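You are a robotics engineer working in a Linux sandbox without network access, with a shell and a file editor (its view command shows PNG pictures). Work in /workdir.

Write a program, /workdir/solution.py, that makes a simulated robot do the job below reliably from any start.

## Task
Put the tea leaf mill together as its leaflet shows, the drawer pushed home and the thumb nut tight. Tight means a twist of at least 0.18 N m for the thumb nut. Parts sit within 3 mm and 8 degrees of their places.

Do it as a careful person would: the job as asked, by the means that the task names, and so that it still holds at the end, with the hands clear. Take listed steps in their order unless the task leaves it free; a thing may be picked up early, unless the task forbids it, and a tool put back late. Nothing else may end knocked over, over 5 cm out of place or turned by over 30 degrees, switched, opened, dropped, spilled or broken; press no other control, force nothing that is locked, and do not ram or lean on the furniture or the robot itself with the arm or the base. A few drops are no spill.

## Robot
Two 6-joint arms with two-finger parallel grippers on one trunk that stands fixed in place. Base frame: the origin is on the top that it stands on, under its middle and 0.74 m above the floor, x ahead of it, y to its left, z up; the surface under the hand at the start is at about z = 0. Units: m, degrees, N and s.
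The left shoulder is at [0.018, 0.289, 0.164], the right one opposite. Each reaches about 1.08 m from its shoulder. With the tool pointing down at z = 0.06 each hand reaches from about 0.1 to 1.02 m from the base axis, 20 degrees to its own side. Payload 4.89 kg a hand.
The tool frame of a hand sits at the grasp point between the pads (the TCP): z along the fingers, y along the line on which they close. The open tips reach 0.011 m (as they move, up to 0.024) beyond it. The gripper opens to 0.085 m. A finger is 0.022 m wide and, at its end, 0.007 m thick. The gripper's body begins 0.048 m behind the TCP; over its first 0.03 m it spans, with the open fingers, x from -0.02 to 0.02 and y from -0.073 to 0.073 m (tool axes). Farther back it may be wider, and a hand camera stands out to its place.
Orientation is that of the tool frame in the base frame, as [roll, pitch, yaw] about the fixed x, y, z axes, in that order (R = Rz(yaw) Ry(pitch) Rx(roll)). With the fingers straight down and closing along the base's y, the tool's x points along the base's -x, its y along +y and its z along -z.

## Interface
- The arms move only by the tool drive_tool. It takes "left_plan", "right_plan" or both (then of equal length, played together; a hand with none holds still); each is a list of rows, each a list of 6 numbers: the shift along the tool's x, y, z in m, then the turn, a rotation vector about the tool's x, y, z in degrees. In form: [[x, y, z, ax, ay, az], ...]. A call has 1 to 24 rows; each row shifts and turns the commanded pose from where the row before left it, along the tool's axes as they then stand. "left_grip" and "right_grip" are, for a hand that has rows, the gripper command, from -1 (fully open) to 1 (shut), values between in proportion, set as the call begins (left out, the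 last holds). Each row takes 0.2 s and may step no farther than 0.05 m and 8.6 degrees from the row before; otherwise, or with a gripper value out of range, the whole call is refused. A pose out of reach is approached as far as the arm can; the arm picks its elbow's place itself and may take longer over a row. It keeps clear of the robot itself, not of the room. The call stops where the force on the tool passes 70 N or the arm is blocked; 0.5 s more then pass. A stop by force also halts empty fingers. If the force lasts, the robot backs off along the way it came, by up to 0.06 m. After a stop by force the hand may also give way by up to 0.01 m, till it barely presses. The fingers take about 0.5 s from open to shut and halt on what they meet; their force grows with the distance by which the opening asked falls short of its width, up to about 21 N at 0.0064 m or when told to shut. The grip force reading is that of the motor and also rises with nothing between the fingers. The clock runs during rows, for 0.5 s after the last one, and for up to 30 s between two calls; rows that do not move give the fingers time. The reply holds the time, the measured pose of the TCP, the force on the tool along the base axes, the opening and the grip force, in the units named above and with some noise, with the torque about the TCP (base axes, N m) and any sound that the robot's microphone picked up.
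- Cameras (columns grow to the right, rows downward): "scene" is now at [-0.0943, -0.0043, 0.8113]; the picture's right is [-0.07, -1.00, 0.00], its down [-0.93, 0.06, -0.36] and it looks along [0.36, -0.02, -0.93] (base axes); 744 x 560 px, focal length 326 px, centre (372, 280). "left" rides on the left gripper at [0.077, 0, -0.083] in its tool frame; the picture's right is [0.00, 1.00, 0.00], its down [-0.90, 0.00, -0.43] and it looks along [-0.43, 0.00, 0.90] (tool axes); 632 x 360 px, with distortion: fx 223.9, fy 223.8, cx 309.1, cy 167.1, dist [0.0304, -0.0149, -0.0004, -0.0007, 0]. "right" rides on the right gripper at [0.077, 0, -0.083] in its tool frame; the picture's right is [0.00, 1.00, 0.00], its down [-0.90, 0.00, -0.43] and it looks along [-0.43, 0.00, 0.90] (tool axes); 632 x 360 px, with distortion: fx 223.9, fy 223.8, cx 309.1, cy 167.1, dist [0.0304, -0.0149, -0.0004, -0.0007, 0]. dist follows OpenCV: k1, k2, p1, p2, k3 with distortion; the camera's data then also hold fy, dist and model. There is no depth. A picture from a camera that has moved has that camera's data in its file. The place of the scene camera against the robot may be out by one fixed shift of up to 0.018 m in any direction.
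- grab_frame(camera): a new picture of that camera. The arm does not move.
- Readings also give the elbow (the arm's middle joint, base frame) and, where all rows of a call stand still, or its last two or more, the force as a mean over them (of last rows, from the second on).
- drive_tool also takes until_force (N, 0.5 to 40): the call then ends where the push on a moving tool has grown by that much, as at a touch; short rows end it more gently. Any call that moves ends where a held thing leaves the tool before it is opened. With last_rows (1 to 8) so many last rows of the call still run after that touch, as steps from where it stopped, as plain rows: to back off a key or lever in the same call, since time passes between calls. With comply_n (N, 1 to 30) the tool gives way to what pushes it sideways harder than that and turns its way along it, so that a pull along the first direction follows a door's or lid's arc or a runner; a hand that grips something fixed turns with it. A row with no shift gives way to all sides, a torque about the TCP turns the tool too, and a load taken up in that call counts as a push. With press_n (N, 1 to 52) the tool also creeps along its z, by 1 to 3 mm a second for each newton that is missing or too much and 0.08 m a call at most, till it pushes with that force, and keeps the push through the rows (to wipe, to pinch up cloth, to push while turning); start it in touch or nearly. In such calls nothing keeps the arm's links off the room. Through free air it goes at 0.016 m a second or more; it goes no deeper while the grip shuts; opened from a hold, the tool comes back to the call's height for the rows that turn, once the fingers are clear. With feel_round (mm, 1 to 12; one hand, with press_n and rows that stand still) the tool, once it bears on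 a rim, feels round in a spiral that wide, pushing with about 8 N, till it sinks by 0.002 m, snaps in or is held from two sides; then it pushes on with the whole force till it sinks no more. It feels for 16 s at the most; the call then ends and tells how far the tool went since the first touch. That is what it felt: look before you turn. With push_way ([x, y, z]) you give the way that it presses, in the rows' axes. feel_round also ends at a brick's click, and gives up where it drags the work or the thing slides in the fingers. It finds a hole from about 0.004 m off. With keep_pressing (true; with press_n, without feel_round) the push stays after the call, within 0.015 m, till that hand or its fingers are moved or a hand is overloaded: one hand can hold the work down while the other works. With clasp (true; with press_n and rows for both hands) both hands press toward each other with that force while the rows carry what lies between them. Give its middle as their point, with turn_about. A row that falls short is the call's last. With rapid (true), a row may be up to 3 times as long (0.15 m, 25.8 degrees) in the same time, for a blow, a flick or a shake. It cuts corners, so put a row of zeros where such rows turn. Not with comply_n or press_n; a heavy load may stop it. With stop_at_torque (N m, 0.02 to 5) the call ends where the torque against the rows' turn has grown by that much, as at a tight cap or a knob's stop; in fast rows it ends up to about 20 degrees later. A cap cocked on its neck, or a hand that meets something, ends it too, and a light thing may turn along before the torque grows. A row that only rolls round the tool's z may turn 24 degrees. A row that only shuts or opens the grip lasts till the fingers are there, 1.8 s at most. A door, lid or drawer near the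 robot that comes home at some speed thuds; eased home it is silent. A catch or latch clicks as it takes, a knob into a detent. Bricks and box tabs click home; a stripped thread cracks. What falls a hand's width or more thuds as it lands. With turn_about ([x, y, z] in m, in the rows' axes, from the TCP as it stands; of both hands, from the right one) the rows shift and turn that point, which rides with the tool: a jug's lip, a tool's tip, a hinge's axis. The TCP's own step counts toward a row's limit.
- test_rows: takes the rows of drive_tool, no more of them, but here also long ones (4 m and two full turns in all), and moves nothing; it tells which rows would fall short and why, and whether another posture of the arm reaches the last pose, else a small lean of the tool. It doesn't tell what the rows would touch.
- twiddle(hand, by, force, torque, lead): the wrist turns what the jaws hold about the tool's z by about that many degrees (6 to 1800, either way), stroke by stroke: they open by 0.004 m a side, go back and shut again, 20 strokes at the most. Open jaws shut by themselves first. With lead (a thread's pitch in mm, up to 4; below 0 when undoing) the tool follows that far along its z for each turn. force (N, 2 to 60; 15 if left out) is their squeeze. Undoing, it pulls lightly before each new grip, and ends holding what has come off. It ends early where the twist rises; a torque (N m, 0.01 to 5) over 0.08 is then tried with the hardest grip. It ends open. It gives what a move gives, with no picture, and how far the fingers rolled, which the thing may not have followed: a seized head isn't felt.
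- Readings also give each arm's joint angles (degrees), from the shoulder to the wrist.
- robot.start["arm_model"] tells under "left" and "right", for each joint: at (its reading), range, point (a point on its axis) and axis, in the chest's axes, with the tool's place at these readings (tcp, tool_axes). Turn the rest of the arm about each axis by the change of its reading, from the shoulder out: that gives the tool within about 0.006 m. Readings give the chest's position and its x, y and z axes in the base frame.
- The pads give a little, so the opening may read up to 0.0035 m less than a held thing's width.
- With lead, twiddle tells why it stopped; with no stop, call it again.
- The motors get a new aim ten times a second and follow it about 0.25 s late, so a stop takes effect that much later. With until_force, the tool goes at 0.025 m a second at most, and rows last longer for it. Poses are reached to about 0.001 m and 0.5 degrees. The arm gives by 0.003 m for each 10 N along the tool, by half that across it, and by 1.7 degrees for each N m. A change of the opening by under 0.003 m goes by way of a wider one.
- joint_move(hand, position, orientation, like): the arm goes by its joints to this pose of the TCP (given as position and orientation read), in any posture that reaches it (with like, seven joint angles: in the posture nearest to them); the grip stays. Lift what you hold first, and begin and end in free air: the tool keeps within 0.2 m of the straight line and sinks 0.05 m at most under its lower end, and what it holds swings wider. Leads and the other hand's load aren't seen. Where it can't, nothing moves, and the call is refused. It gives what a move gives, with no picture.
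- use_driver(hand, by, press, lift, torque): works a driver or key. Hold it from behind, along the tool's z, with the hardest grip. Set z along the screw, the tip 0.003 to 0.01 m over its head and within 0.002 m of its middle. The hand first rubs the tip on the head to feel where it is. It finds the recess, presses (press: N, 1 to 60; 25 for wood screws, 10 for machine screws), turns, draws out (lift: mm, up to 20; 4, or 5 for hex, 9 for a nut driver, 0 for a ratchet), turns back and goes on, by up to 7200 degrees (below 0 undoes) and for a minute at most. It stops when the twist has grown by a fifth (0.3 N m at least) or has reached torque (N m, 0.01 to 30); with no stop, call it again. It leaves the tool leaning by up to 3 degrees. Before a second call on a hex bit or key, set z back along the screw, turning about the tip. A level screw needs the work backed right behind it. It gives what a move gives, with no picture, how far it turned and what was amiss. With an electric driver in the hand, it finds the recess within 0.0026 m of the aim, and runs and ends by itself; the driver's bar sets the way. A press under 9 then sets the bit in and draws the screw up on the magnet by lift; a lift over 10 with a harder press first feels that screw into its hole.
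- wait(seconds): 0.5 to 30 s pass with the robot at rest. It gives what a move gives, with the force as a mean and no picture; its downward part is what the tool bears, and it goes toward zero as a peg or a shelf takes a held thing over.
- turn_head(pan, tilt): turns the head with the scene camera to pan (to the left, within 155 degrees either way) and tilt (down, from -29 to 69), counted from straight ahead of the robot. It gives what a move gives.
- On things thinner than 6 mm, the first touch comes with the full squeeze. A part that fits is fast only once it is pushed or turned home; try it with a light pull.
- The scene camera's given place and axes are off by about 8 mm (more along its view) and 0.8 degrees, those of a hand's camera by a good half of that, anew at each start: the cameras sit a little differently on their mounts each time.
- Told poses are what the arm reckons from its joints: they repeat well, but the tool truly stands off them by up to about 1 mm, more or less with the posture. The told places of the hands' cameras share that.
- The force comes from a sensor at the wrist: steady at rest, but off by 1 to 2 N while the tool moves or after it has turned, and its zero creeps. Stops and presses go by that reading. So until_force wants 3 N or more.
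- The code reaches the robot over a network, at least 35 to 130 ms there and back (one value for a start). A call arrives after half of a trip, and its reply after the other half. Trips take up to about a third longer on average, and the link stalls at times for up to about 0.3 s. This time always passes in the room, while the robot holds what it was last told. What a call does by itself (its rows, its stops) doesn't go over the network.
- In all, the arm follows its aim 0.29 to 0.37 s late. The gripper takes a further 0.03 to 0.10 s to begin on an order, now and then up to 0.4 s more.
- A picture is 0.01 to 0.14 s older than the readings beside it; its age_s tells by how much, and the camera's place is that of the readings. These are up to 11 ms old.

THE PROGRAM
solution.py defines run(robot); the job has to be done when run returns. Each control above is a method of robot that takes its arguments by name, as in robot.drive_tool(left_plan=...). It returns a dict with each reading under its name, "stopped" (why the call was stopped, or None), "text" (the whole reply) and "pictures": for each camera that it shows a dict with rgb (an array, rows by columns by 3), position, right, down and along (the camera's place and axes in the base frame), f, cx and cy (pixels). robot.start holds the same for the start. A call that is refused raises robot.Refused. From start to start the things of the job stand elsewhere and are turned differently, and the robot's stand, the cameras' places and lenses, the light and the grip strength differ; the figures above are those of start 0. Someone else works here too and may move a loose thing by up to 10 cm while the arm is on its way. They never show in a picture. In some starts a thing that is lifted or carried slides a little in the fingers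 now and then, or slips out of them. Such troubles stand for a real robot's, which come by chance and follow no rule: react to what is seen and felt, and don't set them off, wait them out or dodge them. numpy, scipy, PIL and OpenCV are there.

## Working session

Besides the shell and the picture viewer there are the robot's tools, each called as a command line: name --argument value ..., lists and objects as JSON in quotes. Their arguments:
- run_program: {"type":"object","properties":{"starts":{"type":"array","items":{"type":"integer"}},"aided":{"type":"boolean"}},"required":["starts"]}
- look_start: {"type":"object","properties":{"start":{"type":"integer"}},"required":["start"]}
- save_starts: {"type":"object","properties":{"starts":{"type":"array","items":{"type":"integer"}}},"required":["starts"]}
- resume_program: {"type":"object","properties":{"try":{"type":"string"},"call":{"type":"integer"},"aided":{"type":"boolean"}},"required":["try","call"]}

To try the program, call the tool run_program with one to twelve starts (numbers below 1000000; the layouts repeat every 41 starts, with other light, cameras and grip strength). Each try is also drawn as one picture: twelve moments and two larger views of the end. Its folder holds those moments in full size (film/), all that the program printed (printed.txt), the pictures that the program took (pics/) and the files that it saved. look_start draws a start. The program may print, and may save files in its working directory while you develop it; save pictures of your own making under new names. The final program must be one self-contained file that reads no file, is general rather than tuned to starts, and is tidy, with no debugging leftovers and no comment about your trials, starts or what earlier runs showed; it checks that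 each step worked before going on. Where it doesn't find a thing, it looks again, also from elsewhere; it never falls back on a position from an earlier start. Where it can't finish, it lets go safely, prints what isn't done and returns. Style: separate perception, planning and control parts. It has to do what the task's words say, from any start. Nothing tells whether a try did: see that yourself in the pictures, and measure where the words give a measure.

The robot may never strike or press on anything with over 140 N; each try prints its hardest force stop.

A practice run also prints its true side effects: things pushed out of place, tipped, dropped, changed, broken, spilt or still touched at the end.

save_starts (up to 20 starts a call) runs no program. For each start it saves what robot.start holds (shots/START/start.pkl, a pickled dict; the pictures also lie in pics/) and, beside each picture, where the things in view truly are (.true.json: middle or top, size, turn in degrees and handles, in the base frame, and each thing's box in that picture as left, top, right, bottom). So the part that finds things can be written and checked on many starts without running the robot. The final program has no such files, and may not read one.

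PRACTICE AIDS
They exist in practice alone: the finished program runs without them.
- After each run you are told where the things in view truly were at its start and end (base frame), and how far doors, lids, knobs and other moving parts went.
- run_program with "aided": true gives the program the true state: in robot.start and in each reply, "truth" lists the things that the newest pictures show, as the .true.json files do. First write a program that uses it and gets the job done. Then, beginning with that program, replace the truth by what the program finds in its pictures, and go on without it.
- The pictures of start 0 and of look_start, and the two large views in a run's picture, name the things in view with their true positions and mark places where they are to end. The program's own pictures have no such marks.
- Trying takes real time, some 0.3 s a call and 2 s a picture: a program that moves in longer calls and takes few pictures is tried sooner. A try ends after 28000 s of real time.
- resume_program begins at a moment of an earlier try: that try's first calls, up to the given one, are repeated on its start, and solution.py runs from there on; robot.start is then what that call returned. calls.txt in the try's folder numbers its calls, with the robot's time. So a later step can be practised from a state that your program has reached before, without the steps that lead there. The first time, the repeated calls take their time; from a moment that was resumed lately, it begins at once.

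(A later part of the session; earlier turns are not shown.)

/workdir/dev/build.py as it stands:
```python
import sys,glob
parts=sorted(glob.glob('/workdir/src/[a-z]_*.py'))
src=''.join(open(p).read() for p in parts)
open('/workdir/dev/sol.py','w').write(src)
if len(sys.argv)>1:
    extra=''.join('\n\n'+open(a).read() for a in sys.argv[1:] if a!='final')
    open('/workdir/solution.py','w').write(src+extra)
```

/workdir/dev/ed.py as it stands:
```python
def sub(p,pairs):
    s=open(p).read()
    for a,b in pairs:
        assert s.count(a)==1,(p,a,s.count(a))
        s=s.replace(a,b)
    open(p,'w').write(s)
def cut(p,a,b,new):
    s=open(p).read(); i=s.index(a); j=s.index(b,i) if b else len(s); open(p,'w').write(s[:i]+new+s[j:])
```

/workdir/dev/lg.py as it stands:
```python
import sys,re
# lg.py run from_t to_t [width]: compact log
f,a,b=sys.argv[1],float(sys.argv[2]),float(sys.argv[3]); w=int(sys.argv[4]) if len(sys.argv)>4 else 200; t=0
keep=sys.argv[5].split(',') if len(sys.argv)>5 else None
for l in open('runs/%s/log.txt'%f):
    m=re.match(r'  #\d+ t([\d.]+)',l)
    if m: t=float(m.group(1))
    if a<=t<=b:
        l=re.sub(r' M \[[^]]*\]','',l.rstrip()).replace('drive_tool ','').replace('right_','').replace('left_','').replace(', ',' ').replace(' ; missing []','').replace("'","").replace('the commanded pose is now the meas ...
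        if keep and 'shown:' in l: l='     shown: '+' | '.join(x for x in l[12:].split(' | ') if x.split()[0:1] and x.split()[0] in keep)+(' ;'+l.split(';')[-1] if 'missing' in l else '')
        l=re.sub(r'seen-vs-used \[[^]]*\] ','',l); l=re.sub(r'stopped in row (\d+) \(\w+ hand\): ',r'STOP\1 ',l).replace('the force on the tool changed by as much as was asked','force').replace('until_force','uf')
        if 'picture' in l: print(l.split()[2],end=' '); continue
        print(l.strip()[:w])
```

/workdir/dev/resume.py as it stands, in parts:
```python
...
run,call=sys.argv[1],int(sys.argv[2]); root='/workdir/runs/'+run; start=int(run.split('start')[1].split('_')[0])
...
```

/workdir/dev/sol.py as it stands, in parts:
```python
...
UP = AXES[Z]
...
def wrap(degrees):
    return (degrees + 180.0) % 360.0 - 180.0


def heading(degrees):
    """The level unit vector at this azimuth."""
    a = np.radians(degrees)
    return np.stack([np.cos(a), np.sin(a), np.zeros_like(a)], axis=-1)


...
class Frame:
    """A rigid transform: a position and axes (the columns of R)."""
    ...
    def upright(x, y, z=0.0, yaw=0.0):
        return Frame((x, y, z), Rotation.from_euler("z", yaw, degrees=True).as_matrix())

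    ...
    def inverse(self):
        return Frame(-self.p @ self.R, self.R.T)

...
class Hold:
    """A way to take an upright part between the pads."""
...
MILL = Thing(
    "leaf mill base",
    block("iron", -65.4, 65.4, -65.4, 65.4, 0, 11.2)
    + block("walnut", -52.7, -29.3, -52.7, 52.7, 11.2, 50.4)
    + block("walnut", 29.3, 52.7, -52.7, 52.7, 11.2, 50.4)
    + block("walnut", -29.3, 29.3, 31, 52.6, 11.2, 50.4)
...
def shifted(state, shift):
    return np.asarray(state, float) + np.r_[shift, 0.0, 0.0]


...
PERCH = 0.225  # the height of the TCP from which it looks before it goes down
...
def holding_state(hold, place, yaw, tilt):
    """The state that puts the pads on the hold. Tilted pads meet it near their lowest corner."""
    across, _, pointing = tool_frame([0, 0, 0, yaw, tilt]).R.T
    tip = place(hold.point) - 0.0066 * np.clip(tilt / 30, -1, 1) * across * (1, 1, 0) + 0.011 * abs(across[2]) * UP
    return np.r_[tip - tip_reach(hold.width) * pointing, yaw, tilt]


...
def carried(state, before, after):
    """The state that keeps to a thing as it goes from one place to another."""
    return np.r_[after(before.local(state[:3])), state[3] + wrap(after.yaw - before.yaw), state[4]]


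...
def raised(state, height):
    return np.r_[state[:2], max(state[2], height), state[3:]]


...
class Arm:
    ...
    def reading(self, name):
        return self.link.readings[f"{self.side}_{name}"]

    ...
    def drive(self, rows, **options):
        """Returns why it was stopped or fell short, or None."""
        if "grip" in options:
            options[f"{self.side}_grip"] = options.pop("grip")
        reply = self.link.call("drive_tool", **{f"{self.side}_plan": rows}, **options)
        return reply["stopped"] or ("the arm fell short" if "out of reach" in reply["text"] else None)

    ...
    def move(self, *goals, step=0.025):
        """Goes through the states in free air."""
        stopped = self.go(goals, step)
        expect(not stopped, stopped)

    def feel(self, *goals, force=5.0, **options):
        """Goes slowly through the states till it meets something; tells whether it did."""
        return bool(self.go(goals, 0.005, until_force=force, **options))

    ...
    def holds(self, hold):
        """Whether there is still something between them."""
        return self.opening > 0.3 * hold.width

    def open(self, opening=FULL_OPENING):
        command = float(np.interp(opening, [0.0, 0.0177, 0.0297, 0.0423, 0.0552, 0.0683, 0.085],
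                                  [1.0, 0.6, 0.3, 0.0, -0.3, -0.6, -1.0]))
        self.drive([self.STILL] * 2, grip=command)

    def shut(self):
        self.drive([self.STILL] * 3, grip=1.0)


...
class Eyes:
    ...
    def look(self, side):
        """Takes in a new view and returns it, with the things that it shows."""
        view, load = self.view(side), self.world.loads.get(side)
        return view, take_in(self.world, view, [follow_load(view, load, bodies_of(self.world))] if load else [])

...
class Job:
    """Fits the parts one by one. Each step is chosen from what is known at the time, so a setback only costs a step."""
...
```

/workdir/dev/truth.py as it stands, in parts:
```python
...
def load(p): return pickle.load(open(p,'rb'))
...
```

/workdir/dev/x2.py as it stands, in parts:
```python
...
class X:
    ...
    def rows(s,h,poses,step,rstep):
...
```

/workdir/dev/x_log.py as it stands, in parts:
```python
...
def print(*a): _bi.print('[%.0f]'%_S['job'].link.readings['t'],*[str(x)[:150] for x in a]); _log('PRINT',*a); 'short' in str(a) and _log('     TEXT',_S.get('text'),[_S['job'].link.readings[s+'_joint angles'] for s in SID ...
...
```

```bash
cd /workdir && grep ">>\|shown\|LEAFLET" runs/032_start6/log.txt | tail -22 | cut -c1-330; echo ======; grep ">>\|shown\|LEAFLET" runs/032_start8/log.txt | tail -14 | cut -c1-260; echo =====; grep ">>\|LEAFLET" runs/032_start19/log.txt | head -30 | cut -c1-200; python3 dev/lg.py 032_start19 45 95 200 base,drawer
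```

```text
     shown: base c0.71 s0.84 v1.0 e[0.0, -0.3] y-179.8 | drawer c0.99 s0.84 v1.0 e[-0.2, -0.0] y0.3 | hopper c0.85 s0.93 v0.5 e[0.3, -0.0] | ring c0.77 s0.87 v1.0 e[-0.7, -0.4] ; missing []
     shown: base c0.71 s0.89 v1.0 e[0.4, -0.8] y-180.0 | drawer c0.96 s0.90 v0.9 e[-0.4, -0.3] y0.0 | hopper c0.94 s0.98 v0.8 e[-0.3, -0.5] | lid c0.77 s0.90 v1.0 e[-1.0, -1.0] | ring c0.79 s0.85 v1.0 e[-1.0, -0.5] | nut c0.91 s0.88 v1.0 e[-0.7, -1.3] ; missing []
     shown: base c0.70 s0.86 v0.9 e[-0.0, -1.0] y-180.0 | drawer c0.79 s0.80 v0.9 e[-0.4, -0.3] y0.8 | hopper c0.85 s0.89 v0.5 e[-0.5, -0.6] | lid c0.35 s0.98 v1.0 e[-1.4, -0.6] | ring c0.69 s0.97 v0.7 e[-1.0, -0.6] | crank c0.51 s0.87 v1.0 e[-1.0, 0.3] y-0.5 | nut c0.80 s0.95 v1.0 e[-1.3, 0.1] ; missing []
>> find_front 
>> turn_mill right [297.0, 53.0, 225.0, -55.0, 0.0] score 0.015
     shown: base c0.65 s0.89 v1.0 e[0.0, 0.1] y0.1 | drawer c0.97 s0.93 v1.0 e[-0.8, 0.4] y0.1 | hopper c0.91 s0.86 v0.8 e[-0.5, -0.0] | lid c0.63 s0.94 v0.3 e[-1.7, 0.1] | ring c0.78 s0.93 v1.0 e[-1.2, 0.2] ; missing []
     shown: base c0.67 s0.90 v1.0 e[-0.2, 0.1] y-0.3 | hopper c0.92 s0.79 v0.6 e[-0.3, -0.7] | lid c0.82 s0.95 v1.0 e[-1.4, -1.1] | nut c0.92 s0.85 v1.0 e[-1.1, -1.5] ; missing []
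>> find_front
     shown: base c0.60 s0.83 v1.0 e[0.2, 0.6] y-0.1 | drawer c0.80 s0.84 v1.0 e[0.1, 0.5] y0.1 | hopper c0.84 s1.00 v0.7 e[-0.2, -0.5] | lid c0.40 s0.95 v0.9 e[-1.3, 0.5] | ring c0.65 s0.98 v0.7 e[-0.7, 0.0] | crank c0.60 s0.85 v1.0 e[-0.7, 2.1] y-0.4 ; missing []
>> take right [86.0, 197.0, 30.0, 1.0, -42.0] score -0.003 drawer
     shown: drawer c0.93 s0.91 v1.0 e[0.7, -0.5] y0.3 | ring c0.77 s0.86 v1.0 e[0.0, -0.8] ; missing []
     shown: drawer c0.89 s0.89 v1.0 e[0.9, -0.1] y-0.0 | ring c0.61 s0.86 v0.9 e[-0.0, -0.8] ; missing []
     shown: ring c0.55 s0.75 v0.9 e[0.3, -1.4] ; missing []
>> slide_in right [332.0, 143.0, 39.0, 68.0, -42.0] score 0.014 drawer
     shown: hopper c0.88 s0.77 v1.0 e[0.6, -0.6] | ring c0.43 s0.93 v1.0 e[-0.2, 0.1] | crank c0.80 s0.77 v0.9 e[-0.1, -4.4] y-0.5 ; missing []
     shown: base c0.64 s0.79 v0.6 e[-0.2, 0.1] y-0.7 | ring c0.55 s0.95 v0.6 e[-2.3, 0.1] ; missing []
     shown: base c0.68 s0.82 v0.7 e[0.2, 0.3] y-0.1 | ring c0.69 s0.92 v0.9 e[-1.9, -0.0] ; missing []
     shown: base c0.67 s0.76 v0.6 e[0.2, 0.5] y-0.6 | ring c0.34 s0.92 v1.0 e[-1.9, 0.3] ; missing []
>> push_home   
>> check powder drawer
>> seating powder drawer
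     shown: base c0.51 s0.89 v1.0 e[0.3, 0.5] y-0.3 | hopper c0.80 s0.89 v1.0 e[-0.3, -0.3] | lid c0.51 s0.96 v1.0 e[-1.0, 1.0] | ring c0.20 s0.97 v0.8 e[-0.8, 0.0] | nut c0.87 s0.95 v1.0 e[-0.4, 1.4] ; missing []
======
     shown: base c0.59 s0.87 v0.7 e[-0.4, -0.7] y0.6 | lid c0.74 s0.95 v0.7 e[-0.9, 1.5] | nut c0.95 s0.94 v1.0 e[-0.6, -0.3] ; missing []
>> check copper hopper
>> seating copper hopper
     shown: base c0.52 s0.88 v1.0 e[-0.1, -0.6] y0.6 | lid c0.67 s0.97 v1.0 e[-0.3, 1.3] | nut c0.80 s0.98 v1.0 e[-0.7, -0.1] ; missing []
>> take right [368.0, -472.0, 38.0, -15.0, 0.0] score 0.015 lid
     shown: lid c0.98 s0.97 v1.0 e[-0.3, -0.1] ; missing []
     shown: lid c0.95 s0.89 v1.0 e[0.7, -0.0] ; missing []
     shown:  ; missing []
>> put_on right [154.0, -172.0, 163.0, -15.0, 2.0] score 0.015 lid
     shown: base c0.54 s0.88 v0.9 e[-0.4, -0.8] y0.5 | nut c0.94 s0.91 v1.0 e[-0.1, -0.4] ; missing []
     shown: base c0.57 s0.87 v0.8 e[-0.2, -0.8] y0.5 | nut c0.91 s0.96 v1.0 e[0.0, -0.5] ; missing []
>> check hopper lid
>> seating hopper lid
     shown: base c0.63 s0.90 v1.0 e[-0.1, -0.6] y0.6 | nut c0.79 s0.96 v1.0 e[-0.4, -0.4] ; missing []
=====
>> survey
     LEAFLET [495.2, 74.8, 0.0, 0.0, 0.0, -3.3] [8.0, -7.8, 0.0, 0.0, 0.0, -0.3] wall 0.5984877795358748 [[-0.058, -0.61], [0.733, 0.595]]
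>> calibrate right
>> find_front 
>> turn_mill right [364.0, 75.0, 225.0, 5.0, 0.0] score 0.015
>> find_front
>> turn_mill right [362.0, 75.0, 225.0, 40.0, 0.0] score 0.015
>> find_front
>> turn_mill right [361.0, 75.0, 225.0, 25.0, 0.0] score 0.015
>> find_front
>> turn_mill right [361.0, 75.0, 225.0, 40.0, 0.0] score 0.015
>> find_front
>> turn_mill right [361.0, 75.0, 225.0, 25.0, 0.0] score 0.015
>> find_front
>> turn_mill right [361.0, 76.0, 225.0, 40.0, 0.0] score 0.015
>> find_front
>> turn_mill right [359.0, 75.0, 225.0, 40.0, 0.0] score 0.015
>> find_front
>> turn_mill right [359.0, 74.0, 225.0, 25.0, 0.0] score 0.015
>> find_front
>> turn_mill right [359.0, 74.0, 225.0, 40.0, 0.0] score 0.015
>> find_front
>> turn_mill right [358.0, 74.0, 225.0, 40.0, 0.0] score 0.015
>> find_front
>> turn_mill right [358.0, 74.0, 225.0, 40.0, 0.0] score 0.015
>> find_front
>> turn_mill right [357.0, 74.0, 225.0, 40.0, 0.0] score 0.015
>> find_front
>> turn_mill right [358.0, 74.0, 225.0, 25.0, 0.0] score 0.015
>> find_front
#36 t60.9 r 4 rows  [364.5 74.8 225.0 -45.1 0.2] F [-2.4 -1.8 0.5] o 0.0851
#37 t62.4 r 2 rows {grip: 0.2} [364.4 74.9 225.0 -45.1 0.2] F [-2.3 -1.7 0.3] o 0.0345
v009 shown: base c0.66 s0.92 v1.0 e[-0.3 0.6] y0.3 | drawer c0.92 s0.84 v0.2 e[-0.4 0.0] y0.3
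#39 t67.5 r 19 rows {uf: 5.0} [363.5 75.8 136.9 -44.6 -0.2] F [0.5 -0.3 0.8] o 0.0345
#40 t69.1 r 3 rows {grip: 1.0} [363.5 75.8 137.0 -44.6 -0.2] F [0.3 -0.1 1.1] o 0.0099
#42 t70.6 r 4 rows  [363.2 76.1 142.0 -45.1 0.2] F [0.3 -0.3 -15.8] o 0.0099
#44 t72.9 r 8 rows  [363.8 75.3 154.3 4.9 0.0] F [1.9 3.9 -9.5] o 0.0099
#46 t75.2 r 8 rows  [365.1 75.8 142.1 4.9 0.2] F [2.1 -0.3 14.3] o 0.0099
#47 t77.8 r 2 rows {grip: 0.2} [364.7 75.3 142.5 4.9 0.1] F [3.1 2.3 -0.3] o 0.0336
#49 t79.5 r 5 rows  [362.7 75.7 212.2 4.9 0.1] F [3.1 2.1 -0.8] o 0.0336
v010 shown: base c0.71 s0.89 v1.0 e[-0.4 0.5] y0.2 | drawer c0.96 s0.93 v1.0 e[-0.4 0.5] y0.1
>> find_front
front None []
#52 t82.0 r 5 rows  [235.3 57.0 239.1 8.3 29.1] F [3.8 1.2 -0.9] o 0.0336
v011 shown: base c0.49 s0.86 v0.9 e[-1.5 0.4] y0.0 | drawer c0.89 s0.94 v1.0 e[-0.9 0.2] y-0.0
front 0 [0:2.1/1.23]
front 0 [0:2.1/1.23]
front 0 [0:2.1/1.23]
>> turn_mill right [362.0 75.0 225.0 40.0 0.0] score 0.015
#55 t84.8 r 5 rows  [362.2 75.5 224.2 14.7 -0.2] F [3.4 2.6 -0.6] o 0.0336
#56 t85.8 r 2 rows {grip: 0.2} [362.0 75.5 224.4 14.7 -0.1] F [3.5 2.5 -0.4] o 0.0336
v012 shown: base c0.69 s0.89 v1.0 e[-0.5 0.5] y0.2 | drawer c0.95 s0.96 v1.0 e[-0.6 0.6] y0.1
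#58 t90.7 r 19 rows {uf: 5.0} [364.1 75.8 136.3 15.2 -0.1] F [0.0 0.1 0.9] o 0.0336
#59 t92.3 r 3 rows {grip: 1.0} [364.2 75.5 136.3 15.2 -0.1] F [0.9 -1.5 0.8] o 0.0099
#61 t93.8 r 4 rows  [363.4 75.9 143.6 15.3 -0.2] F [-0.9 0.2 -11.2] o 0.0099
```

```bash
cd /workdir && for r in runs/03[02]_*; do if grep -q turn_mill $r/log.txt; then echo "== $r $(python3 - <<EOF
import pickle,glob
fs=sorted(glob.glob('$r/v*.pkl')); out=[]
for f in fs[:24]:
    d=pickle.load(open(f,'rb'))
    if d['step']=='turn_mill': out.append(d['known']['leaf mill base']['yaw'])
print(out[:4])
EOF
)"; grep -A14 -m1 ">> turn_mill" $r/log.txt | grep "drive_tool" | tail -n +3 | sed 's/ M \[[^]]*\]//; s/drive_tool //; s/right_//' | grep -A3 "'grip': 1" | cut -c1-130; fi; done; python3 - <<'EOF'
import pickle,glob
for r in sorted(glob.glob('/workdir/runs/03[02]_*')):
    g=[d['last'][d['side']+'_gripper_force'] for f in sorted(glob.glob(r+'/v*.pkl'))[:40] for d in [pickle.load(open(f,'rb'))] if d['load']]
    print(r[-11:],max(g,default=0),end=' | ')
EOF
```

```text
== runs/030_start10 [11.0, 43.0]
  #34 t56.3 r 3 rows {'grip': 1.0} [181.4, -41.2, 136.6, -105.1, -0.1] F [1.1, -1.2, 1.0] o 0.01  
  #36 t58.1 r 4 rows  [181.0, -41.6, 147.2, -105.1, -0.2] F [-0.7, -1.0, -15.5] o 0.01  
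  #38 t59.9 r 5 rows  [181.8, -41.7, 147.0, -80.0, 0.2] F [-0.6, 0.8, -15.8] o 0.0096  
  #40 t61.7 r 5 rows  [182.5, -41.3, 140.2, -80.1, 0.2] F [-2.1, -3.5, 5.9] o 0.0096  
== runs/030_start12 [-129.0, -129.0, -74.0]
  #42 t66.0 r 3 rows {'grip': 1.0} [334.6, 98.8, 136.8, -90.4, 0.0] F [-2.6, 0.7, 1.3] o 0.0099  
  #44 t67.6 r 4 rows  [334.9, 98.5, 141.4, -90.0, 0.1] F [1.1, 0.7, -15.9] o 0.0099  
  #46 t70.0 r 8 rows  [335.3, 99.3, 152.6, -40.1, -0.2] F [1.0, 1.0, -15.7] o 0.0096  
== runs/030_start14 [64.0, 47.0]
  #36 t63.2 r 3 rows {'grip': 1.0} [268.4, -38.3, 137.0, -75.2, -0.0] F [-1.9, -1.5, 0.5] o 0.0099  
  #38 t64.8 r 4 rows  [268.7, -37.8, 141.8, -75.2, -0.0] F [0.1, -0.4, -16.6] o 0.0099  
  #40 t66.5 r 5 rows  [269.2, -38.3, 152.3, -99.8, -0.1] F [0.6, 0.2, -14.8] o 0.0096  
  #42 t68.6 r 7 rows  [269.9, -36.2, 145.1, -99.8, -0.4] F [-1.7, -1.1, 15.4] o 0.0096  
== runs/030_start2 [-108.0, -108.0]
  #36 t61.0 r 3 rows {'grip': 1.0} [325.5, 39.8, 136.3, -45.0, 0.2] F [-1.9, -1.7, -0.1] o 0.0099  
  #38 t62.6 r 4 rows  [326.9, 40.2, 146.7, -45.0, 0.1] F [-0.6, -0.9, -15.5] o 0.0099  
  #40 t64.4 r 5 rows  [350.7, 64.4, 147.1, -45.0, -0.3] F [-0.7, -0.8, -16.2] o 0.0099  
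  #42 t66.2 r 5 rows  [350.7, 64.7, 136.3, -45.1, -0.2] F [-1.2, -1.2, -4.8] o 0.0099  
== runs/030_start3 [59.0, 83.0]
  #34 t51.9 r 3 rows {'grip': 1.0} [190.6, -73.1, 136.7, -75.0, 0.1] F [-0.1, -0.7, 0.2] o 0.0101  
  #36 t53.5 r 4 rows  [190.6, -72.8, 146.3, -75.0, -0.2] F [-0.2, -1.0, -15.0] o 0.0101  
  #38 t55.3 r 5 rows  [190.7, -72.4, 147.8, -50.1, 0.1] F [-0.6, 0.6, -16.9] o 0.0101  
  #40 t57.3 r 6 rows  [190.9, -72.7, 136.8, -50.1, 0.0] F [-1.3, 0.2, -4.3] o 0.0101  
== runs/030_start4 [-11.0, 21.0]
  #46 t78.0 r 3 rows {'grip': 1.0} [335.9, -8.8, 136.4, -59.9, -0.3] F [-1.4, -1.1, 0.5] o 0.0099  
  #48 t79.6 r 4 rows  [335.6, -8.1, 146.2, -59.9, 0.1] F [0.1, -0.7, -14.6] o 0.0095  
  #50 t81.7 r 5 rows  [336.5, -8.2, 147.9, -35.3, 0.2] F [1.0, 0.0, -16.3] o 0.0095  
  #52 t83.7 r 6 rows  [336.8, -8.5, 139.5, -35.2, 0.3] F [-2.3, -3.0, 2.2] o 0.0095  
== runs/030_start6 [106.0, 158.0]
  #36 t57.5 r 3 rows {'grip': 1.0} [297.1, 53.7, 137.2, -105.4, -0.1] F [0.5, -0.8, 0.2] o 0.01  
  #38 t59.0 r 4 rows  [296.6, 54.0, 142.0, -104.9, -0.1] F [0.4, -0.7, -16.9] o 0.01  
  #40 t61.3 r 8 rows  [296.8, 54.4, 151.7, -54.9, -0.1] F [-1.2, -1.0, -15.8] o 0.0096  
  #42 t63.4 r 7 rows  [296.8, 54.5, 137.8, -55.0, -0.1] F [-3.3, -3.7, -1.6] o 0.0096  
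== runs/030_start7 [-127.0, -129.0, -129.0, -128.0]
  #34 t61.4 r 3 rows {'grip': 1.0} [208.6, -38.9, 136.8, -59.8, 0.3] F [2.1, 1.4, 0.7] o 0.0099  
  #36 t63.2 r 4 rows  [207.9, -39.1, 142.7, -59.8, -0.1] F [0.4, -0.3, -12.2] o 0.0099  
  #38 t65.8 r 8 rows  [208.0, -38.7, 148.3, -110.1, -0.1] F [0.5, 3.4, -9.9] o 0.0099  
  #40 t68.0 r 6 rows  [208.7, -36.8, 140.5, -110.1, -0.3] F [-1.8, 1.2, 12.4] o 0.0099  
== runs/030_start9 [-84.0, -116.0]
  #42 t73.8 r 3 rows {'grip': 1.0} [202.5, 136.3, 135.9, 210.4, -0.2] F [-1.8, 2.3, 0.0] o 0.0099  
  #44 t75.5 r 4 rows  [202.8, 136.1, 141.3, 209.9, 0.3] F [-0.5, 0.1, -16.7] o 0.0099  
  #46 t77.4 r 5 rows  [203.0, 137.6, 149.1, 185.0, 0.1] F [-0.3, -0.5, -11.3] o 0.0099  
  #48 t79.7 r 6 rows  [203.8, 138.3, 141.9, 185.0, -0.3] F [0.5, -4.3, 12.5] o 0.0099  
== runs/032_start12 [-130.0, -101.0]
  #38 t61.8 r 3 rows {'grip': 1.0} [335.0, 4.7, 136.3, -90.1, -0.2] F [0.3, -0.1, 0.5] o 0.0099  
  #40 t63.5 r 4 rows  [334.5, 3.8, 147.7, -89.7, -0.1] F [0.6, -0.2, -15.5] o 0.0099  
  #42 t65.4 r 5 rows  [335.1, 4.2, 146.4, -65.4, 0.3] F [-0.6, 0.4, -16.1] o 0.0099  
  #44 t67.2 r 5 rows  [334.9, 3.9, 136.7, -65.0, 0.3] F [-2.2, -0.7, -0.5] o 0.0099  
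== runs/032_start13 [28.0, -17.0, -18.0, 6.0]
  #34 t64.8 r 3 rows {'grip': 1.0} [161.3, -8.6, 136.9, -44.7, 0.1] F [-1.6, -1.3, 0.7] o 0.01  
  #36 t66.5 r 4 rows  [161.7, -9.0, 141.7, -45.2, 0.2] F [-0.1, -0.1, -16.1] o 0.01  
  #38 t69.0 r 8 rows  [161.4, -8.8, 152.6, -94.7, -0.0] F [-0.5, 0.8, -16.8] o 0.0096  
  #40 t71.2 r 7 rows  [161.6, -9.2, 137.3, -94.6, -0.2] F [-1.5, -0.7, -1.1] o 0.0096  
== runs/032_start15 [-161.0, 170.0]
  #36 t63.9 r 3 rows {'grip': 1.0} [312.9, 28.3, 137.3, -90.1, 0.0] F [0.4, -0.8, 0.9] o 0.0099  
  #38 t65.5 r 4 rows  [312.7, 28.6, 142.5, -90.2, -0.1] F [0.9, 0.1, -14.4] o 0.0096  
  #40 t67.3 r 5 rows  [312.6, 29.4, 147.3, -114.8, 0.3] F [-0.5, -1.4, -13.9] o 0.0099  
  #42 t69.3 r 6 rows  [312.6, 30.4, 144.1, -114.7, -0.2] F [-2.1, -0.6, 14.4] o 0.0099  
== runs/032_start16 [97.0, -179.0]
  #34 t59.4 r 3 rows {'grip': 1.0} [383.8, -97.9, 136.1, -135.2, -0.2] F [-1.6, 0.0, 1.9] o 0.0099  
  #36 t61.0 r 4 rows  [383.9, -98.2, 147.0, -135.2, -0.2] F [-0.2, -0.2, -14.7] o 0.0099  
  #38 t64.1 r 12 rows  [383.4, -98.2, 146.8, -55.2, -0.0] F [0.0, 0.4, -15.2] o 0.0096  
  #40 t65.8 r 5 rows  [383.6, -98.6, 137.3, -54.7, -0.3] F [-2.3, -1.5, -2.1] o 0.0096  
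== runs/032_start18 [-36.0, -15.0]
  #34 t56.8 r 3 rows {'grip': 1.0} [181.8, 35.3, 137.2, -75.1, 0.2] F [2.6, 0.0, 0.6] o 0.0099  
  #36 t58.4 r 4 rows  [181.2, 36.4, 141.5, -75.1, 0.1] F [0.2, 0.1, -16.3] o 0.0099  
  #38 t60.1 r 5 rows  [181.3, 36.4, 152.5, -49.9, -0.1] F [0.3, 0.2, -17.0] o 0.0099  
  #40 t62.3 r 7 rows  [181.3, 36.5, 137.7, -49.9, -0.1] F [-0.4, -3.1, -0.2] o 0.0099  
== runs/032_start19 [-90.0, -82.0, -82.0, -84.0]
  #40 t69.1 r 3 rows {'grip': 1.0} [363.5, 75.8, 137.0, -44.6, -0.2] F [0.3, -0.1, 1.1] o 0.0099  
  #42 t70.6 r 4 rows  [363.2, 76.1, 142.0, -45.1, 0.2] F [0.3, -0.3, -15.8] o 0.0099  
  #44 t72.9 r 8 rows  [363.8, 75.3, 154.3, 4.9, 0.0] F [1.9, 3.9, -9.5] o 0.0099  
  #46 t75.2 r 8 rows  [365.1, 75.8, 142.1, 4.9, 0.2] F [2.1, -0.3, 14.3] o 0.0099  
== runs/032_start2 [-108.0, -107.0]
  #37 t65.7 r 3 rows {'grip': 1.0} [326.1, 39.8, 135.4, -45.2, -0.1] F [-0.4, -0.4, 0.1] o 0.0099  
  #39 t67.2 r 4 rows  [326.0, 40.1, 146.6, -45.2, 0.2] F [0.8, 0.6, -14.9] o 0.0099  
  #41 t69.0 r 5 rows  [350.0, 65.2, 146.6, -44.7, 0.2] F [0.1, 0.9, -16.5] o 0.0099  
  #43 t70.9 r 5 rows  [350.0, 65.4, 135.6, -44.7, 0.2] F [0.1, 0.6, -7.2] o 0.0099  
== runs/032_start21 [-68.0, -40.0]
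  #43 t70.1 r 3 rows {'grip': 1.0} [169.7, -113.0, 136.7, -120.1, 0.4] F [-2.6, -1.2, 0.1] o 0.0099  
  #45 t71.8 r 4 rows  [171.5, -111.6, 146.9, -120.1, -0.2] F [0.6, -0.4, -14.6] o 0.0099  
  #47 t73.7 r 5 rows  [170.3, -77.2, 147.3, -94.8, -0.0] F [-0.4, -1.3, -15.9] o 0.0099  
  #49 t75.7 r 6 rows  [169.6, -76.9, 137.1, -94.9, 0.0] F [-2.0, -1.8, -0.9] o 0.0099  
== runs/032_start6 [106.0, 158.0]
  #36 t56.4 r 3 rows {'grip': 1.0} [297.0, 53.6, 137.1, -105.3, -0.2] F [-0.8, -1.1, 1.2] o 0.01  
  #38 t58.0 r 4 rows  [297.4, 53.7, 141.9, -104.9, -0.0] F [-0.8, -1.3, -17.1] o 0.01  
  #40 t60.3 r 8 rows  [296.7, 54.7, 151.1, -55.0, 0.1] F [-1.6, -2.3, -15.6] o 0.0096  
  #42 t62.4 r 7 rows  [296.4, 55.0, 137.6, -55.0, 0.0] F [-2.7, -3.6, -1.4] o 0.0096  
/030_start1 44.0 | 030_start10 31.1 | 030_start11 22.4 | 030_start12 39.0 | 030_start14 27.3 | /030_start2 0 | /030_start3 44.4 | /030_start4 37.2 | /030_start5 35.4 | /030_start6 32.1 | /030_start7 22.1 | /030_start9 29.3 | 032_start12 39.1 | 032_start13 45.0 | 032_start15 32.9 | 032_start16 31.1 | 032_start17 26.1 | 032_start18 41.9 | 032_start19 0 | /032_start2 30.9 | 032_start20 24.2 | 032_start21 35.2 | /032_start6 32.1 | /032_start8 27.2 | 
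```

```bash
cd /workdir && cat > dev/x_e8.py <<'EOF'
def _brief(job,tag,pic=True):
    a=job.hands.arms['right']
    if pic: job.link.robot.grab_frame(camera='right')
    m=_S['T'][MILL.name]
    _bi.print('%-10s t%.1f'%(tag,job.link.readings['t']),(a.state*[1e3,1e3,1e3,1,1]).round(1),'F',a.reading('force'),a.reading('moment'),'o',a.opening,a.reading('gripper_force'),'mill',m['centre'],m['yaw'],m['tilt'])
def _run(robot):
    np.set_printoptions(suppress=True,precision=3,linewidth=200)
    job=Job(robot); a=job.hands.arms['right']; w=job.world; _brief(job,'start')
    def mill():
        job.eyes.look('right'); return w.places[MILL]
    # collar
    for tilt,turn in ((-32,40),(-32,-40)):
        m=mill(); hold=Hold((0,0,0.0762),0.065,(tilt,))
        g=holding_state(hold,m,-20 if turn>0 else 20,tilt); a.move(raised(g,PERCH)); a.open(); m=mill(); g=holding_state(hold,m,g[3],tilt)
        _bi.print('met',a.feel(g)); _brief(job,'down'); a.shut(); _brief(job,'shut')
        P=[Frame.upright(*m.p,m.yaw+turn*k) for k in np.linspace(0,1,6)]
        a.move(*[carried(g,m,p) for p in P[1:3]],step=0.006); _brief(job,'half')
        a.move(*[carried(g,m,p) for p in P[3:]],step=0.006); _brief(job,'turned'); a.open(); a.move(raised(a.state,PERCH)); _brief(job,'up')
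    # flats
    m=mill(); hold=Hold((0,0,0.1485),0.007,(0,)); yaw=wrap(4*m.yaw)/4
    g=holding_state(hold,m,yaw,0); a.move(raised(g,PERCH)); a.open(0.03); m=mill(); g=holding_state(hold,m,yaw,0)
    _bi.print('met',a.feel(g)); a.shut(); _brief(job,'flats'); a.move(shifted(g,UP*0.004),step=0.002); _brief(job,'lift')
    a.drive([[0,0,0,0,0,-5.]]*6); _brief(job,'turned'); a.open(0.03); a.move(raised(a.state,PERCH)); _brief(job,'up')
    # twiddle
    m=mill(); g=holding_state(MILL.holds[0],m,0,0); a.move(raised(g,PERCH)); a.feel(g)
    r=job.link.call('twiddle',hand='right',by=30,force=60,torque=1.0); _bi.print(r['stopped'],_S['text'][:300]); _brief(job,'twiddle')
    a.open(0.03); a.move(raised(a.state,PERCH)); _brief(job,'up')
EOF
python3 dev/resume.py 032_start19 36 dev/x_e8.py
```

```text
(no output)
```

resume_program --try "runs/032_start19" --call 36 --aided true

```text
start 19: the program ran to its end; ended at 78 s after 16 calls; force stops 0; side effects: wm base is still touched; picture: runs/033_start19/film.png
truly, at the start (base frame, m): leaf mill base middle [0.364, 0.075, 0.085], turned -90.0 degrees; powder drawer middle [0.28, 0.204, 0.017], turned 111.0 degrees; burr cone middle [0.226, 0.369, 0.013], turned -18.0 degrees; burr ring middle [0.22, 0.064, 0.01], turned 94.0 degrees; copper hopper middle [0.233, -0.257, 0.025], turned 105.0 degrees; hopper lid middle [0.168, -0.348, 0.011], turned -89.0 degrees; mill crank middle [0.133, -0.091, 0.018], turned 153.0 degrees; thumb nut middle [0.291, -0.083, 0.008], turned 87.0 degrees; leaflet middle [0.584, 0.078, 0.133], turned -93.0 degrees
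truly, at the end (base frame, m): leaf mill base middle [0.362, 0.072, 0.085], turned -87.0 degrees; powder drawer middle [0.28, 0.204, 0.017], turned 111.0 degrees; burr cone middle [0.226, 0.369, 0.013], turned -18.0 degrees; burr ring middle [0.22, 0.064, 0.01], turned 94.0 degrees; copper hopper middle [0.233, -0.257, 0.025], turned 105.0 degrees; mill crank middle [0.133, -0.091, 0.018], turned 153.0 degrees; thumb nut middle [0.291, -0.083, 0.008], turned 87.0 degrees; leaflet middle [0.584, 0.078, 0.133], turned -93.0 degrees
start      t60.9 [364.6  75.  225.1 -45.1   0.2] F [-2.4, -1.8, 0.5] [0.27, -0.35, 0.0] o 0.0851 0.1 mill [0.364, 0.075, 0.085] -90.0 0
met False
down       t72.0 [368.9  74.3  96.7 -19.9 -31.9] F [-0.1, -0.1, 0.2] [0.03, -0.02, -0.01] o 0.0851 0.1 mill [0.364, 0.075, 0.085] -90.0 0
shut       t73.7 [369.9  73.5  98.5 -20.1 -31.7] F [0.9, -4.5, 5.2] [0.08, 0.0, -0.07] o 0.0639 23.4 mill [0.364, 0.075, 0.085] -90.0 0
half       t75.9 [372.1  76.9 102.   -4.3 -31.4] F [11.5, 0.1, 15.0] [-0.07, -0.03, -0.02] o 0.0596 21.8 mill [0.361, 0.077, 0.085] -86.0 0
Traceback (most recent call last):
  File "solution.py", line 2388, in run
    try: _run(r)
         ~~~~^^^
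  File "solution.py", line 2411, in _run
    a.move(*[carried(g,m,p) for p in P[3:]],step=0.006); _brief(job,'turned'); a.open(); a.move(raised(a.state,PERCH)); _brief(job,'up')
    ~~~~~~^^^^^^^^^^^^^^^^^^^^^^^^^^^^^^^^^^^^^^^^^^^^^
  File "solution.py", line 1759, in move
    expect(not stopped, stopped)
    ~~~~~~^^^^^^^^^^^^^^^^^^^^^^
  File "solution.py", line 418, in expect
    raise Setback(otherwise)
<run_path>.Setback: stopped in row 5 (right hand): the held thing left the tool; the commanded pose is now the measured one

[78] end; calls 52 pictures 6 real 87 s cpu 2 s
```

```bash
cd /workdir && python3 - <<'EOF'
import sys; sys.path.insert(0,'dev')
from ed import *
cut('dev/x_e8.py','    # collar','    # flats','')
sub('dev/x_e8.py',[("    a.drive([[0,0,0,0,0,-5.]]*6); _brief(job,'turned'); a.open(0.03)","    for _ in range(3): a.drive([[0,0,0,0,0,-4.]]*4); _brief(job,'turned')\n    a.open(0.03)")])
EOF
python3 dev/resume.py 032_start19 36 dev/x_e8.py
```

```text
(no output)
```

resume_program --try "runs/032_start19" --call 36 --aided true

```text
start 19: the program ran to its end; ended at 96 s after 32 calls; force stops 0; side effects: none; picture: runs/034_start19/film.png
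truly, at the start (base frame, m): leaf mill base middle [0.364, 0.075, 0.085], turned -90.0 degrees; powder drawer middle [0.28, 0.204, 0.017], turned 111.0 degrees; burr cone middle [0.226, 0.369, 0.013], turned -18.0 degrees; burr ring middle [0.22, 0.064, 0.01], turned 94.0 degrees; copper hopper middle [0.233, -0.257, 0.025], turned 105.0 degrees; hopper lid middle [0.168, -0.348, 0.011], turned -89.0 degrees; mill crank middle [0.133, -0.091, 0.018], turned 153.0 degrees; thumb nut middle [0.291, -0.083, 0.008], turned 87.0 degrees; leaflet middle [0.584, 0.078, 0.133], turned -93.0 degrees
truly, at the end (base frame, m): leaf mill base middle [0.365, 0.076, 0.085], turned -84.0 degrees; powder drawer middle [0.28, 0.204, 0.017], turned 111.0 degrees; burr cone middle [0.226, 0.369, 0.013], turned -18.0 degrees; burr ring middle [0.22, 0.064, 0.01], turned 94.0 degrees; copper hopper middle [0.233, -0.257, 0.025], turned 105.0 degrees; hopper lid middle [0.168, -0.348, 0.011], turned -89.0 degrees; mill crank middle [0.133, -0.091, 0.018], turned 153.0 degrees; thumb nut middle [0.291, -0.083, 0.008], turned 87.0 degrees; leaflet middle [0.584, 0.078, 0.133], turned -93.0 degrees
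start      t60.9 [364.6  75.  225.1 -45.1   0.2] F [-2.4, -1.8, 0.5] [0.27, -0.35, 0.0] o 0.0851 0.1 mill [0.364, 0.075, 0.085] -90.0 0
met False
flats      t70.7 [363.7  75.4 172.8   0.5   0.1] F [0.4, -1.1, 0.9] [0.02, 0.05, -0.06] o 0.0071 23.9 mill [0.364, 0.075, 0.085] -90.0 0
lift       t71.8 [363.9  75.4 172.8   0.   -0.6] F [-2.4, 0.0, -7.5] [0.08, 0.08, 0.0] o 0.0069 23.7 mill [0.364, 0.075, 0.085] -90.0 0
turned     t73.3 [364.9  75.6 173.9  15.7  -0.1] F [0.5, 1.2, -6.7] [-0.09, 0.1, -0.21] o 0.008 23.9 mill [0.365, 0.075, 0.085] -84.0 0
turned     t74.9 [364.9  75.5 174.8  31.9  -0.1] F [2.1, 1.7, -6.2] [-0.25, 0.32, -0.14] o 0.0092 23.5 mill [0.365, 0.075, 0.085] -84.0 0
turned     t76.4 [364.8  75.4 175.1  48.1  -0.1] F [3.8, -0.7, -3.7] [-0.42, 0.37, -0.07] o 0.0099 23.8 mill [0.365, 0.075, 0.085] -84.0 0
up         t79.6 [364.7  76.  225.8  48.2  -0.3] F [2.7, 2.5, -1.1] [-0.38, 0.4, -0.02] o 0.0304 0.0 mill [0.365, 0.075, 0.085] -84.0 0
None fingers rolled: 30.0 | strokes: 1
twiddle    t92.5 [364.6  75.9 135.9 -29.7   0. ] F [-1.5, -1.1, 0.6] [0.16, -0.24, 0.01] o 0.0177 0.1 mill [0.365, 0.076, 0.085] -84.0 0
up         t95.5 [365.6  75.8 224.7 -29.7  -0.4] F [-0.9, -1.3, -0.4] [0.2, -0.15, -0.01] o 0.0308 0.0 mill [0.365, 0.076, 0.085] -84.0 0
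[96] end; calls 68 pictures 12 real 58 s cpu 2 s
```

```bash
cd /workdir && python3 - <<'EOF'
import sys; sys.path.insert(0,'dev')
from ed import *
cut('dev/x_e8.py','    # flats',None,'''    for lift,turn in ((0.009,48),(0.012,-48),(0.007,48)):
        m=mill(); hold=Hold((0,0,0.1485),0.007,(0,)); yaw=wrap(4*m.yaw)/4
        g=holding_state(hold,m,yaw,0); a.move(raised(g,PERCH)); a.open(0.03); m=mill(); g=holding_state(hold,m,yaw,0)
        _bi.print('met',a.feel(g)); a.shut(); _brief(job,'flats',False); a.move(shifted(g,UP*lift),step=0.003); _brief(job,'lift',False)
        for _ in range(2): a.drive([[0,0,0,0,0,-turn/8.]]*4); _brief(job,'turned')
        a.drive([[0,0,lift/3,0,0,0]]*3); _brief(job,'down',False)
        a.open(0.03); a.move(raised(a.state,PERCH)); _brief(job,'up')
''')
EOF
python3 dev/resume.py 032_start19 36 dev/x_e8.py
```

```text
(no output)
```

resume_program --try "runs/032_start19" --call 36 --aided true

```text
start 19: the program ran to its end; ended at 114 s after 55 calls; force stops 0; side effects: none; picture: runs/035_start19/film.png
truly, at the start (base frame, m): leaf mill base middle [0.364, 0.075, 0.085], turned -90.0 degrees; powder drawer middle [0.28, 0.204, 0.017], turned 111.0 degrees; burr cone middle [0.226, 0.369, 0.013], turned -18.0 degrees; burr ring middle [0.22, 0.064, 0.01], turned 94.0 degrees; copper hopper middle [0.233, -0.257, 0.025], turned 105.0 degrees; hopper lid middle [0.168, -0.348, 0.011], turned -89.0 degrees; mill crank middle [0.133, -0.091, 0.018], turned 153.0 degrees; thumb nut middle [0.291, -0.083, 0.008], turned 87.0 degrees; leaflet middle [0.584, 0.078, 0.133], turned -93.0 degrees
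truly, at the end (base frame, m): leaf mill base middle [0.364, 0.076, 0.085], turned -83.0 degrees; powder drawer middle [0.28, 0.204, 0.017], turned 111.0 degrees; burr cone middle [0.226, 0.369, 0.013], turned -18.0 degrees; burr ring middle [0.22, 0.064, 0.01], turned 94.0 degrees; copper hopper middle [0.233, -0.257, 0.025], turned 105.0 degrees; hopper lid middle [0.168, -0.348, 0.011], turned -89.0 degrees; mill crank middle [0.133, -0.091, 0.018], turned 153.0 degrees; thumb nut middle [0.291, -0.083, 0.008], turned 87.0 degrees; leaflet middle [0.584, 0.078, 0.133], turned -93.0 degrees
3, -2.0, 0.7] [0.0, 0.05, -0.02] o 0.0069 23.5 mill [0.364, 0.075, 0.085] -90.0 0
lift       t71.5 [363.8  75.5 177.4   0.2  -0.1] F [-1.7, -0.4, -11.4] [0.05, 0.05, -0.01] o 0.0069 23.6 mill [0.364, 0.075, 0.085] -90.0 0
turned     t73.0 [364.5  75.7 179.1  24.3  -0.2] F [1.0, 1.1, -6.9] [-0.19, 0.17, -0.16] o 0.0087 24.1 mill [0.364, 0.076, 0.085] -86.0 0
turned     t74.5 [365.   76.2 182.5  48.4   0. ] F [5.8, 2.1, 0.9] [-0.31, 0.39, -0.02] o 0.0053 22.8 mill [0.364, 0.075, 0.085] -86.0 0
down       t75.8 [364.9  76.1 182.3  48.5   0.2] F [1.9, -1.5, 21.7] [-0.43, 0.41, -0.02] o 0.0053 22.5 mill [0.364, 0.075, 0.085] -86.0 0
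up         t78.8 [364.4  75.9 214.   48.6  -0.2] F [2.6, 2.5, -1.1] [-0.36, 0.39, -0.01] o 0.0299 0.0 mill [0.364, 0.075, 0.085] -86.0 0
met False
flats      t87.3 [364.2  75.3 173.1   3.9  -0.3] F [-0.1, -1.0, 0.9] [0.04, -0.02, 0.01] o 0.0069 23.9 mill [0.364, 0.075, 0.085] -86.0 0
lift       t88.8 [364.5  76.1 181.4   3.9   0.1] F [0.0, 0.4, -9.7] [0.0, 0.14, -0.01] o 0.0055 23.1 mill [0.364, 0.076, 0.085] -86.0 0
turned     t90.2 [364.5  75.8 182.6 -20.2   0.1] F [-1.1, -1.8, -5.7] [0.17, -0.14, 0.03] o 0.0055 22.8 mill [0.364, 0.076, 0.085] -86.0 0
turned     t91.7 [364.4  75.5 183.1 -44.4   0.5] F [-1.9, -2.1, -2.7] [0.26, -0.28, 0.05] o 0.0055 23.0 mill [0.364, 0.076, 0.085] -86.0 0
down       t93.0 [364.4  75.6 182.2 -44.3   0.5] F [-6.4, -7.4, 22.8] [0.22, -0.21, 0.03] o 0.0055 22.9 mill [0.364, 0.076, 0.085] -86.0 0
up         t96.0 [364.4  75.6 214.9 -44.3   0.5] F [-2.1, -2.1, 0.6] [0.33, -0.34, 0.0] o 0.0299 0.1 mill [0.364, 0.076, 0.085] -86.0 0
met False
flats      t105.1 [364.3  76.1 172.    4.4   0.1] F [-0.2, -2.2, 1.2] [-0.07, 0.01, -0.03] o 0.0071 23.7 mill [0.364, 0.076, 0.085] -86.0 0
lift       t106.4 [363.7  75.8 176.    3.9  -0.4] F [0.4, 0.7, -11.0] [-0.07, 0.05, 0.03] o 0.0069 23.9 mill [0.364, 0.076, 0.085] -86.0 0
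turned     t107.9 [364.   75.9 177.9  27.6  -0.2] F [1.5, 1.6, -6.5] [-0.19, 0.21, -0.14] o 0.0087 23.4 mill [0.364, 0.076, 0.085] -83.0 0
turned     t109.4 [364.2  76.  178.9  51.8  -0.1] F [2.6, 2.3, -3.3] [-0.3, 0.42, -0.03] o 0.0099 24.2 mill [0.364, 0.076, 0.085] -83.0 0
down       t110.7 [364.   76.2 177.8  51.8   0. ] F [1.0, 0.1, 11.2] [-0.4, 0.52, 0.01] o 0.0099 23.8 mill [0.364, 0.076, 0.085] -83.0 0
up         t113.7 [363.9  76.3 219.7  51.8  -0.1] F [2.6, 2.5, -0.3] [-0.35, 0.41, 0.02] o 0.0304 0.1 mill [0.364, 0.076, 0.085] -83.0 0
[114] end; calls 91 pictures 16 real 88 s cpu 3 s
```

```bash
cd /workdir && python3 - <<'EOF'
import sys; sys.path.insert(0,'dev')
from ed import *
cut('dev/x_e8.py','    for lift,turn',None,'''    for z,width,lift,rad,per,turn in ((.1485,.007,0,.008,8,24),(.1485,.007,0.004,.008,12,-24),(.09,.01,0.006,.008,8,24),(.1485,.007,0.004,.005,6,-24),(.112,.01,0.011,.006,8,24)):
        m=mill(); hold=Hold((0,0,z),width,(0,)); yaw=wrap(4*m.yaw)/4
        if z<.1: hold=Hold((0,0,0.105),width,(0,))
        g=holding_state(hold,m,yaw,0); a.move(raised(g,PERCH)); a.open(0.03); m=mill(); g=holding_state(hold,m,yaw,0)
        _bi.print('test',z,lift,rad,per,turn,a.feel(g)); a.shut()
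        n=round(abs(turn)/per)*8; k=np.arange(1,n+1)
        way=[shifted(g,UP*lift)]+[g+np.r_[rad*heading(45.*i*np.sign(turn))+UP*lift,turn*i/n,0] for i in k]+[g+np.r_[0,0,lift,turn,0],g+np.r_[0,0,0,turn,0]]
        fr=[a.frame,*map(tool_frame,way)]; rows=[[*map(float,s.p),*map(float,Rotation.from_matrix(s.R).as_rotvec(degrees=True))] for s in (p.inverse()*q for p,q in zip(fr,fr[1:]))]
        for i in range(0,len(rows),18): st=a.drive(rows[i:i+18]); _brief(job,'stir',False); st and _bi.print(st)
        a.open(0.03); a.move(raised(a.state,PERCH)); _brief(job,'up')
''')
sub('dev/x_e8.py',[("(a.state*[1e3,1e3,1e3,1,1]).round(1)","(a.state*[1e3,1e3,1e3,1,1]).round(0)"),("a.reading('gripper_force'),'mill',m['centre'],m['yaw'],m['tilt'])","*([m['centre'][:2],m['yaw']] if pic else []))")])
EOF
python3 dev/resume.py 032_start19 36 dev/x_e8.py
```

```text
(no output)
```

resume_program --try "runs/032_start19" --call 36 --aided true

```text
start 19: the program ran to its end; ended at 155 s after 66 calls; force stops 0; side effects: none; picture: runs/036_start19/film.png
truly, at the start (base frame, m): leaf mill base middle [0.364, 0.075, 0.085], turned -90.0 degrees; powder drawer middle [0.28, 0.204, 0.017], turned 111.0 degrees; burr cone middle [0.226, 0.369, 0.013], turned -18.0 degrees; burr ring middle [0.22, 0.064, 0.01], turned 94.0 degrees; copper hopper middle [0.233, -0.257, 0.025], turned 105.0 degrees; hopper lid middle [0.168, -0.348, 0.011], turned -89.0 degrees; mill crank middle [0.133, -0.091, 0.018], turned 153.0 degrees; thumb nut middle [0.291, -0.083, 0.008], turned 87.0 degrees; leaflet middle [0.584, 0.078, 0.133], turned -93.0 degrees
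truly, at the end (base frame, m): leaf mill base middle [0.373, 0.078, 0.085], turned -87.0 degrees; powder drawer middle [0.28, 0.204, 0.017], turned 111.0 degrees; burr cone middle [0.226, 0.369, 0.013], turned -18.0 degrees; burr ring middle [0.22, 0.064, 0.01], turned 94.0 degrees; copper hopper middle [0.233, -0.257, 0.025], turned 105.0 degrees; hopper lid middle [0.168, -0.348, 0.011], turned -89.0 degrees; mill crank middle [0.133, -0.091, 0.018], turned 153.0 degrees; thumb nut middle [0.291, -0.083, 0.008], turned 87.0 degrees; leaflet middle [0.584, 0.078, 0.133], turned -93.0 degrees
start      t60.9 [365.  75. 225. -45.   0.] F [-2.4, -1.8, 0.5] [0.27, -0.35, 0.0] o 0.0851 [0.364, 0.075] -90.0
test 0.1485 0 0.008 8 24 False
stir       t74.5 [370.  80. 172.  17.  -0.] F [2.3, -4.0, 1.0] [-0.21, 0.09, -0.07] o 0.0069
stir       t76.9 [366.  75. 172.  24.   0.] F [6.5, 0.3, -0.3] [-0.14, 0.14, -0.02] o 0.0069
up         t80.1 [364.  75. 226.  24.  -0.] F [1.6, 1.0, -0.8] [-0.13, 0.24, 0.01] o 0.0299 [0.366, 0.075] -66.0
test 0.1485 0.004 0.008 12 -24 False
stir       t91.8 [368.  76. 175.   1.   0.] F [4.0, -0.1, -4.2] [0.11, -0.1, -0.01] o 0.0069
stir       t92.7 [368.  76. 175.   1.   0.] F [3.0, -2.5, 4.8] [0.08, -0.05, 0.0] o 0.0069
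up         t95.9 [366.  76. 222.   1.  -0.] F [-0.9, -1.0, -0.1] [0.16, -0.16, -0.02] o 0.0299 [0.367, 0.076] -89.0
test 0.09 0.006 0.008 8 24 False
stir       t109.6 [372.  82. 131.  18.  -0.] F [2.4, -0.5, -10.3] [-0.03, 0.16, -0.02] o 0.0099
stir       t112.0 [368.  76. 134.  25.   0.] F [5.6, -0.8, 1.1] [-0.22, 0.13, -0.02] o 0.0097
up         t115.4 [366.  76. 220.  25.  -0.] F [1.6, 1.2, -0.9] [-0.17, 0.24, 0.01] o 0.0308 [0.368, 0.076] -75.0
test 0.1485 0.004 0.005 6 -24 False
stir       t127.4 [372.  74. 176.   3.   1.] F [0.4, 4.1, -1.7] [0.14, -0.08, 0.04] o 0.0069
stir       t131.5 [370.  78. 176.  -9.   1.] F [4.5, 1.8, 6.9] [0.2, -0.29, 0.03] o 0.0069
up         t134.9 [368.  76. 220.  -9.   0.] F [-1.3, -1.4, -0.3] [0.22, -0.19, 0.01] o 0.0299 [0.371, 0.077] -99.0
test 0.112 0.011 0.006 8 24 False
stir       t148.5 [375.  82. 151.   8.   0.] F [1.5, -3.2, -3.9] [-0.06, 0.15, -0.03] o 0.0097
stir       t151.1 [372.  78. 144.  15.   1.] F [4.4, -2.2, 8.3] [-0.33, 0.17, -0.02] o 0.0099
up         t154.9 [370.  78. 215.  15.   0.] F [0.9, 1.7, -0.6] [-0.23, 0.15, 0.0] o 0.0297 [0.373, 0.078] -87.0
[155] end; calls 102 pictures 16 real 138 s cpu 5 s
```

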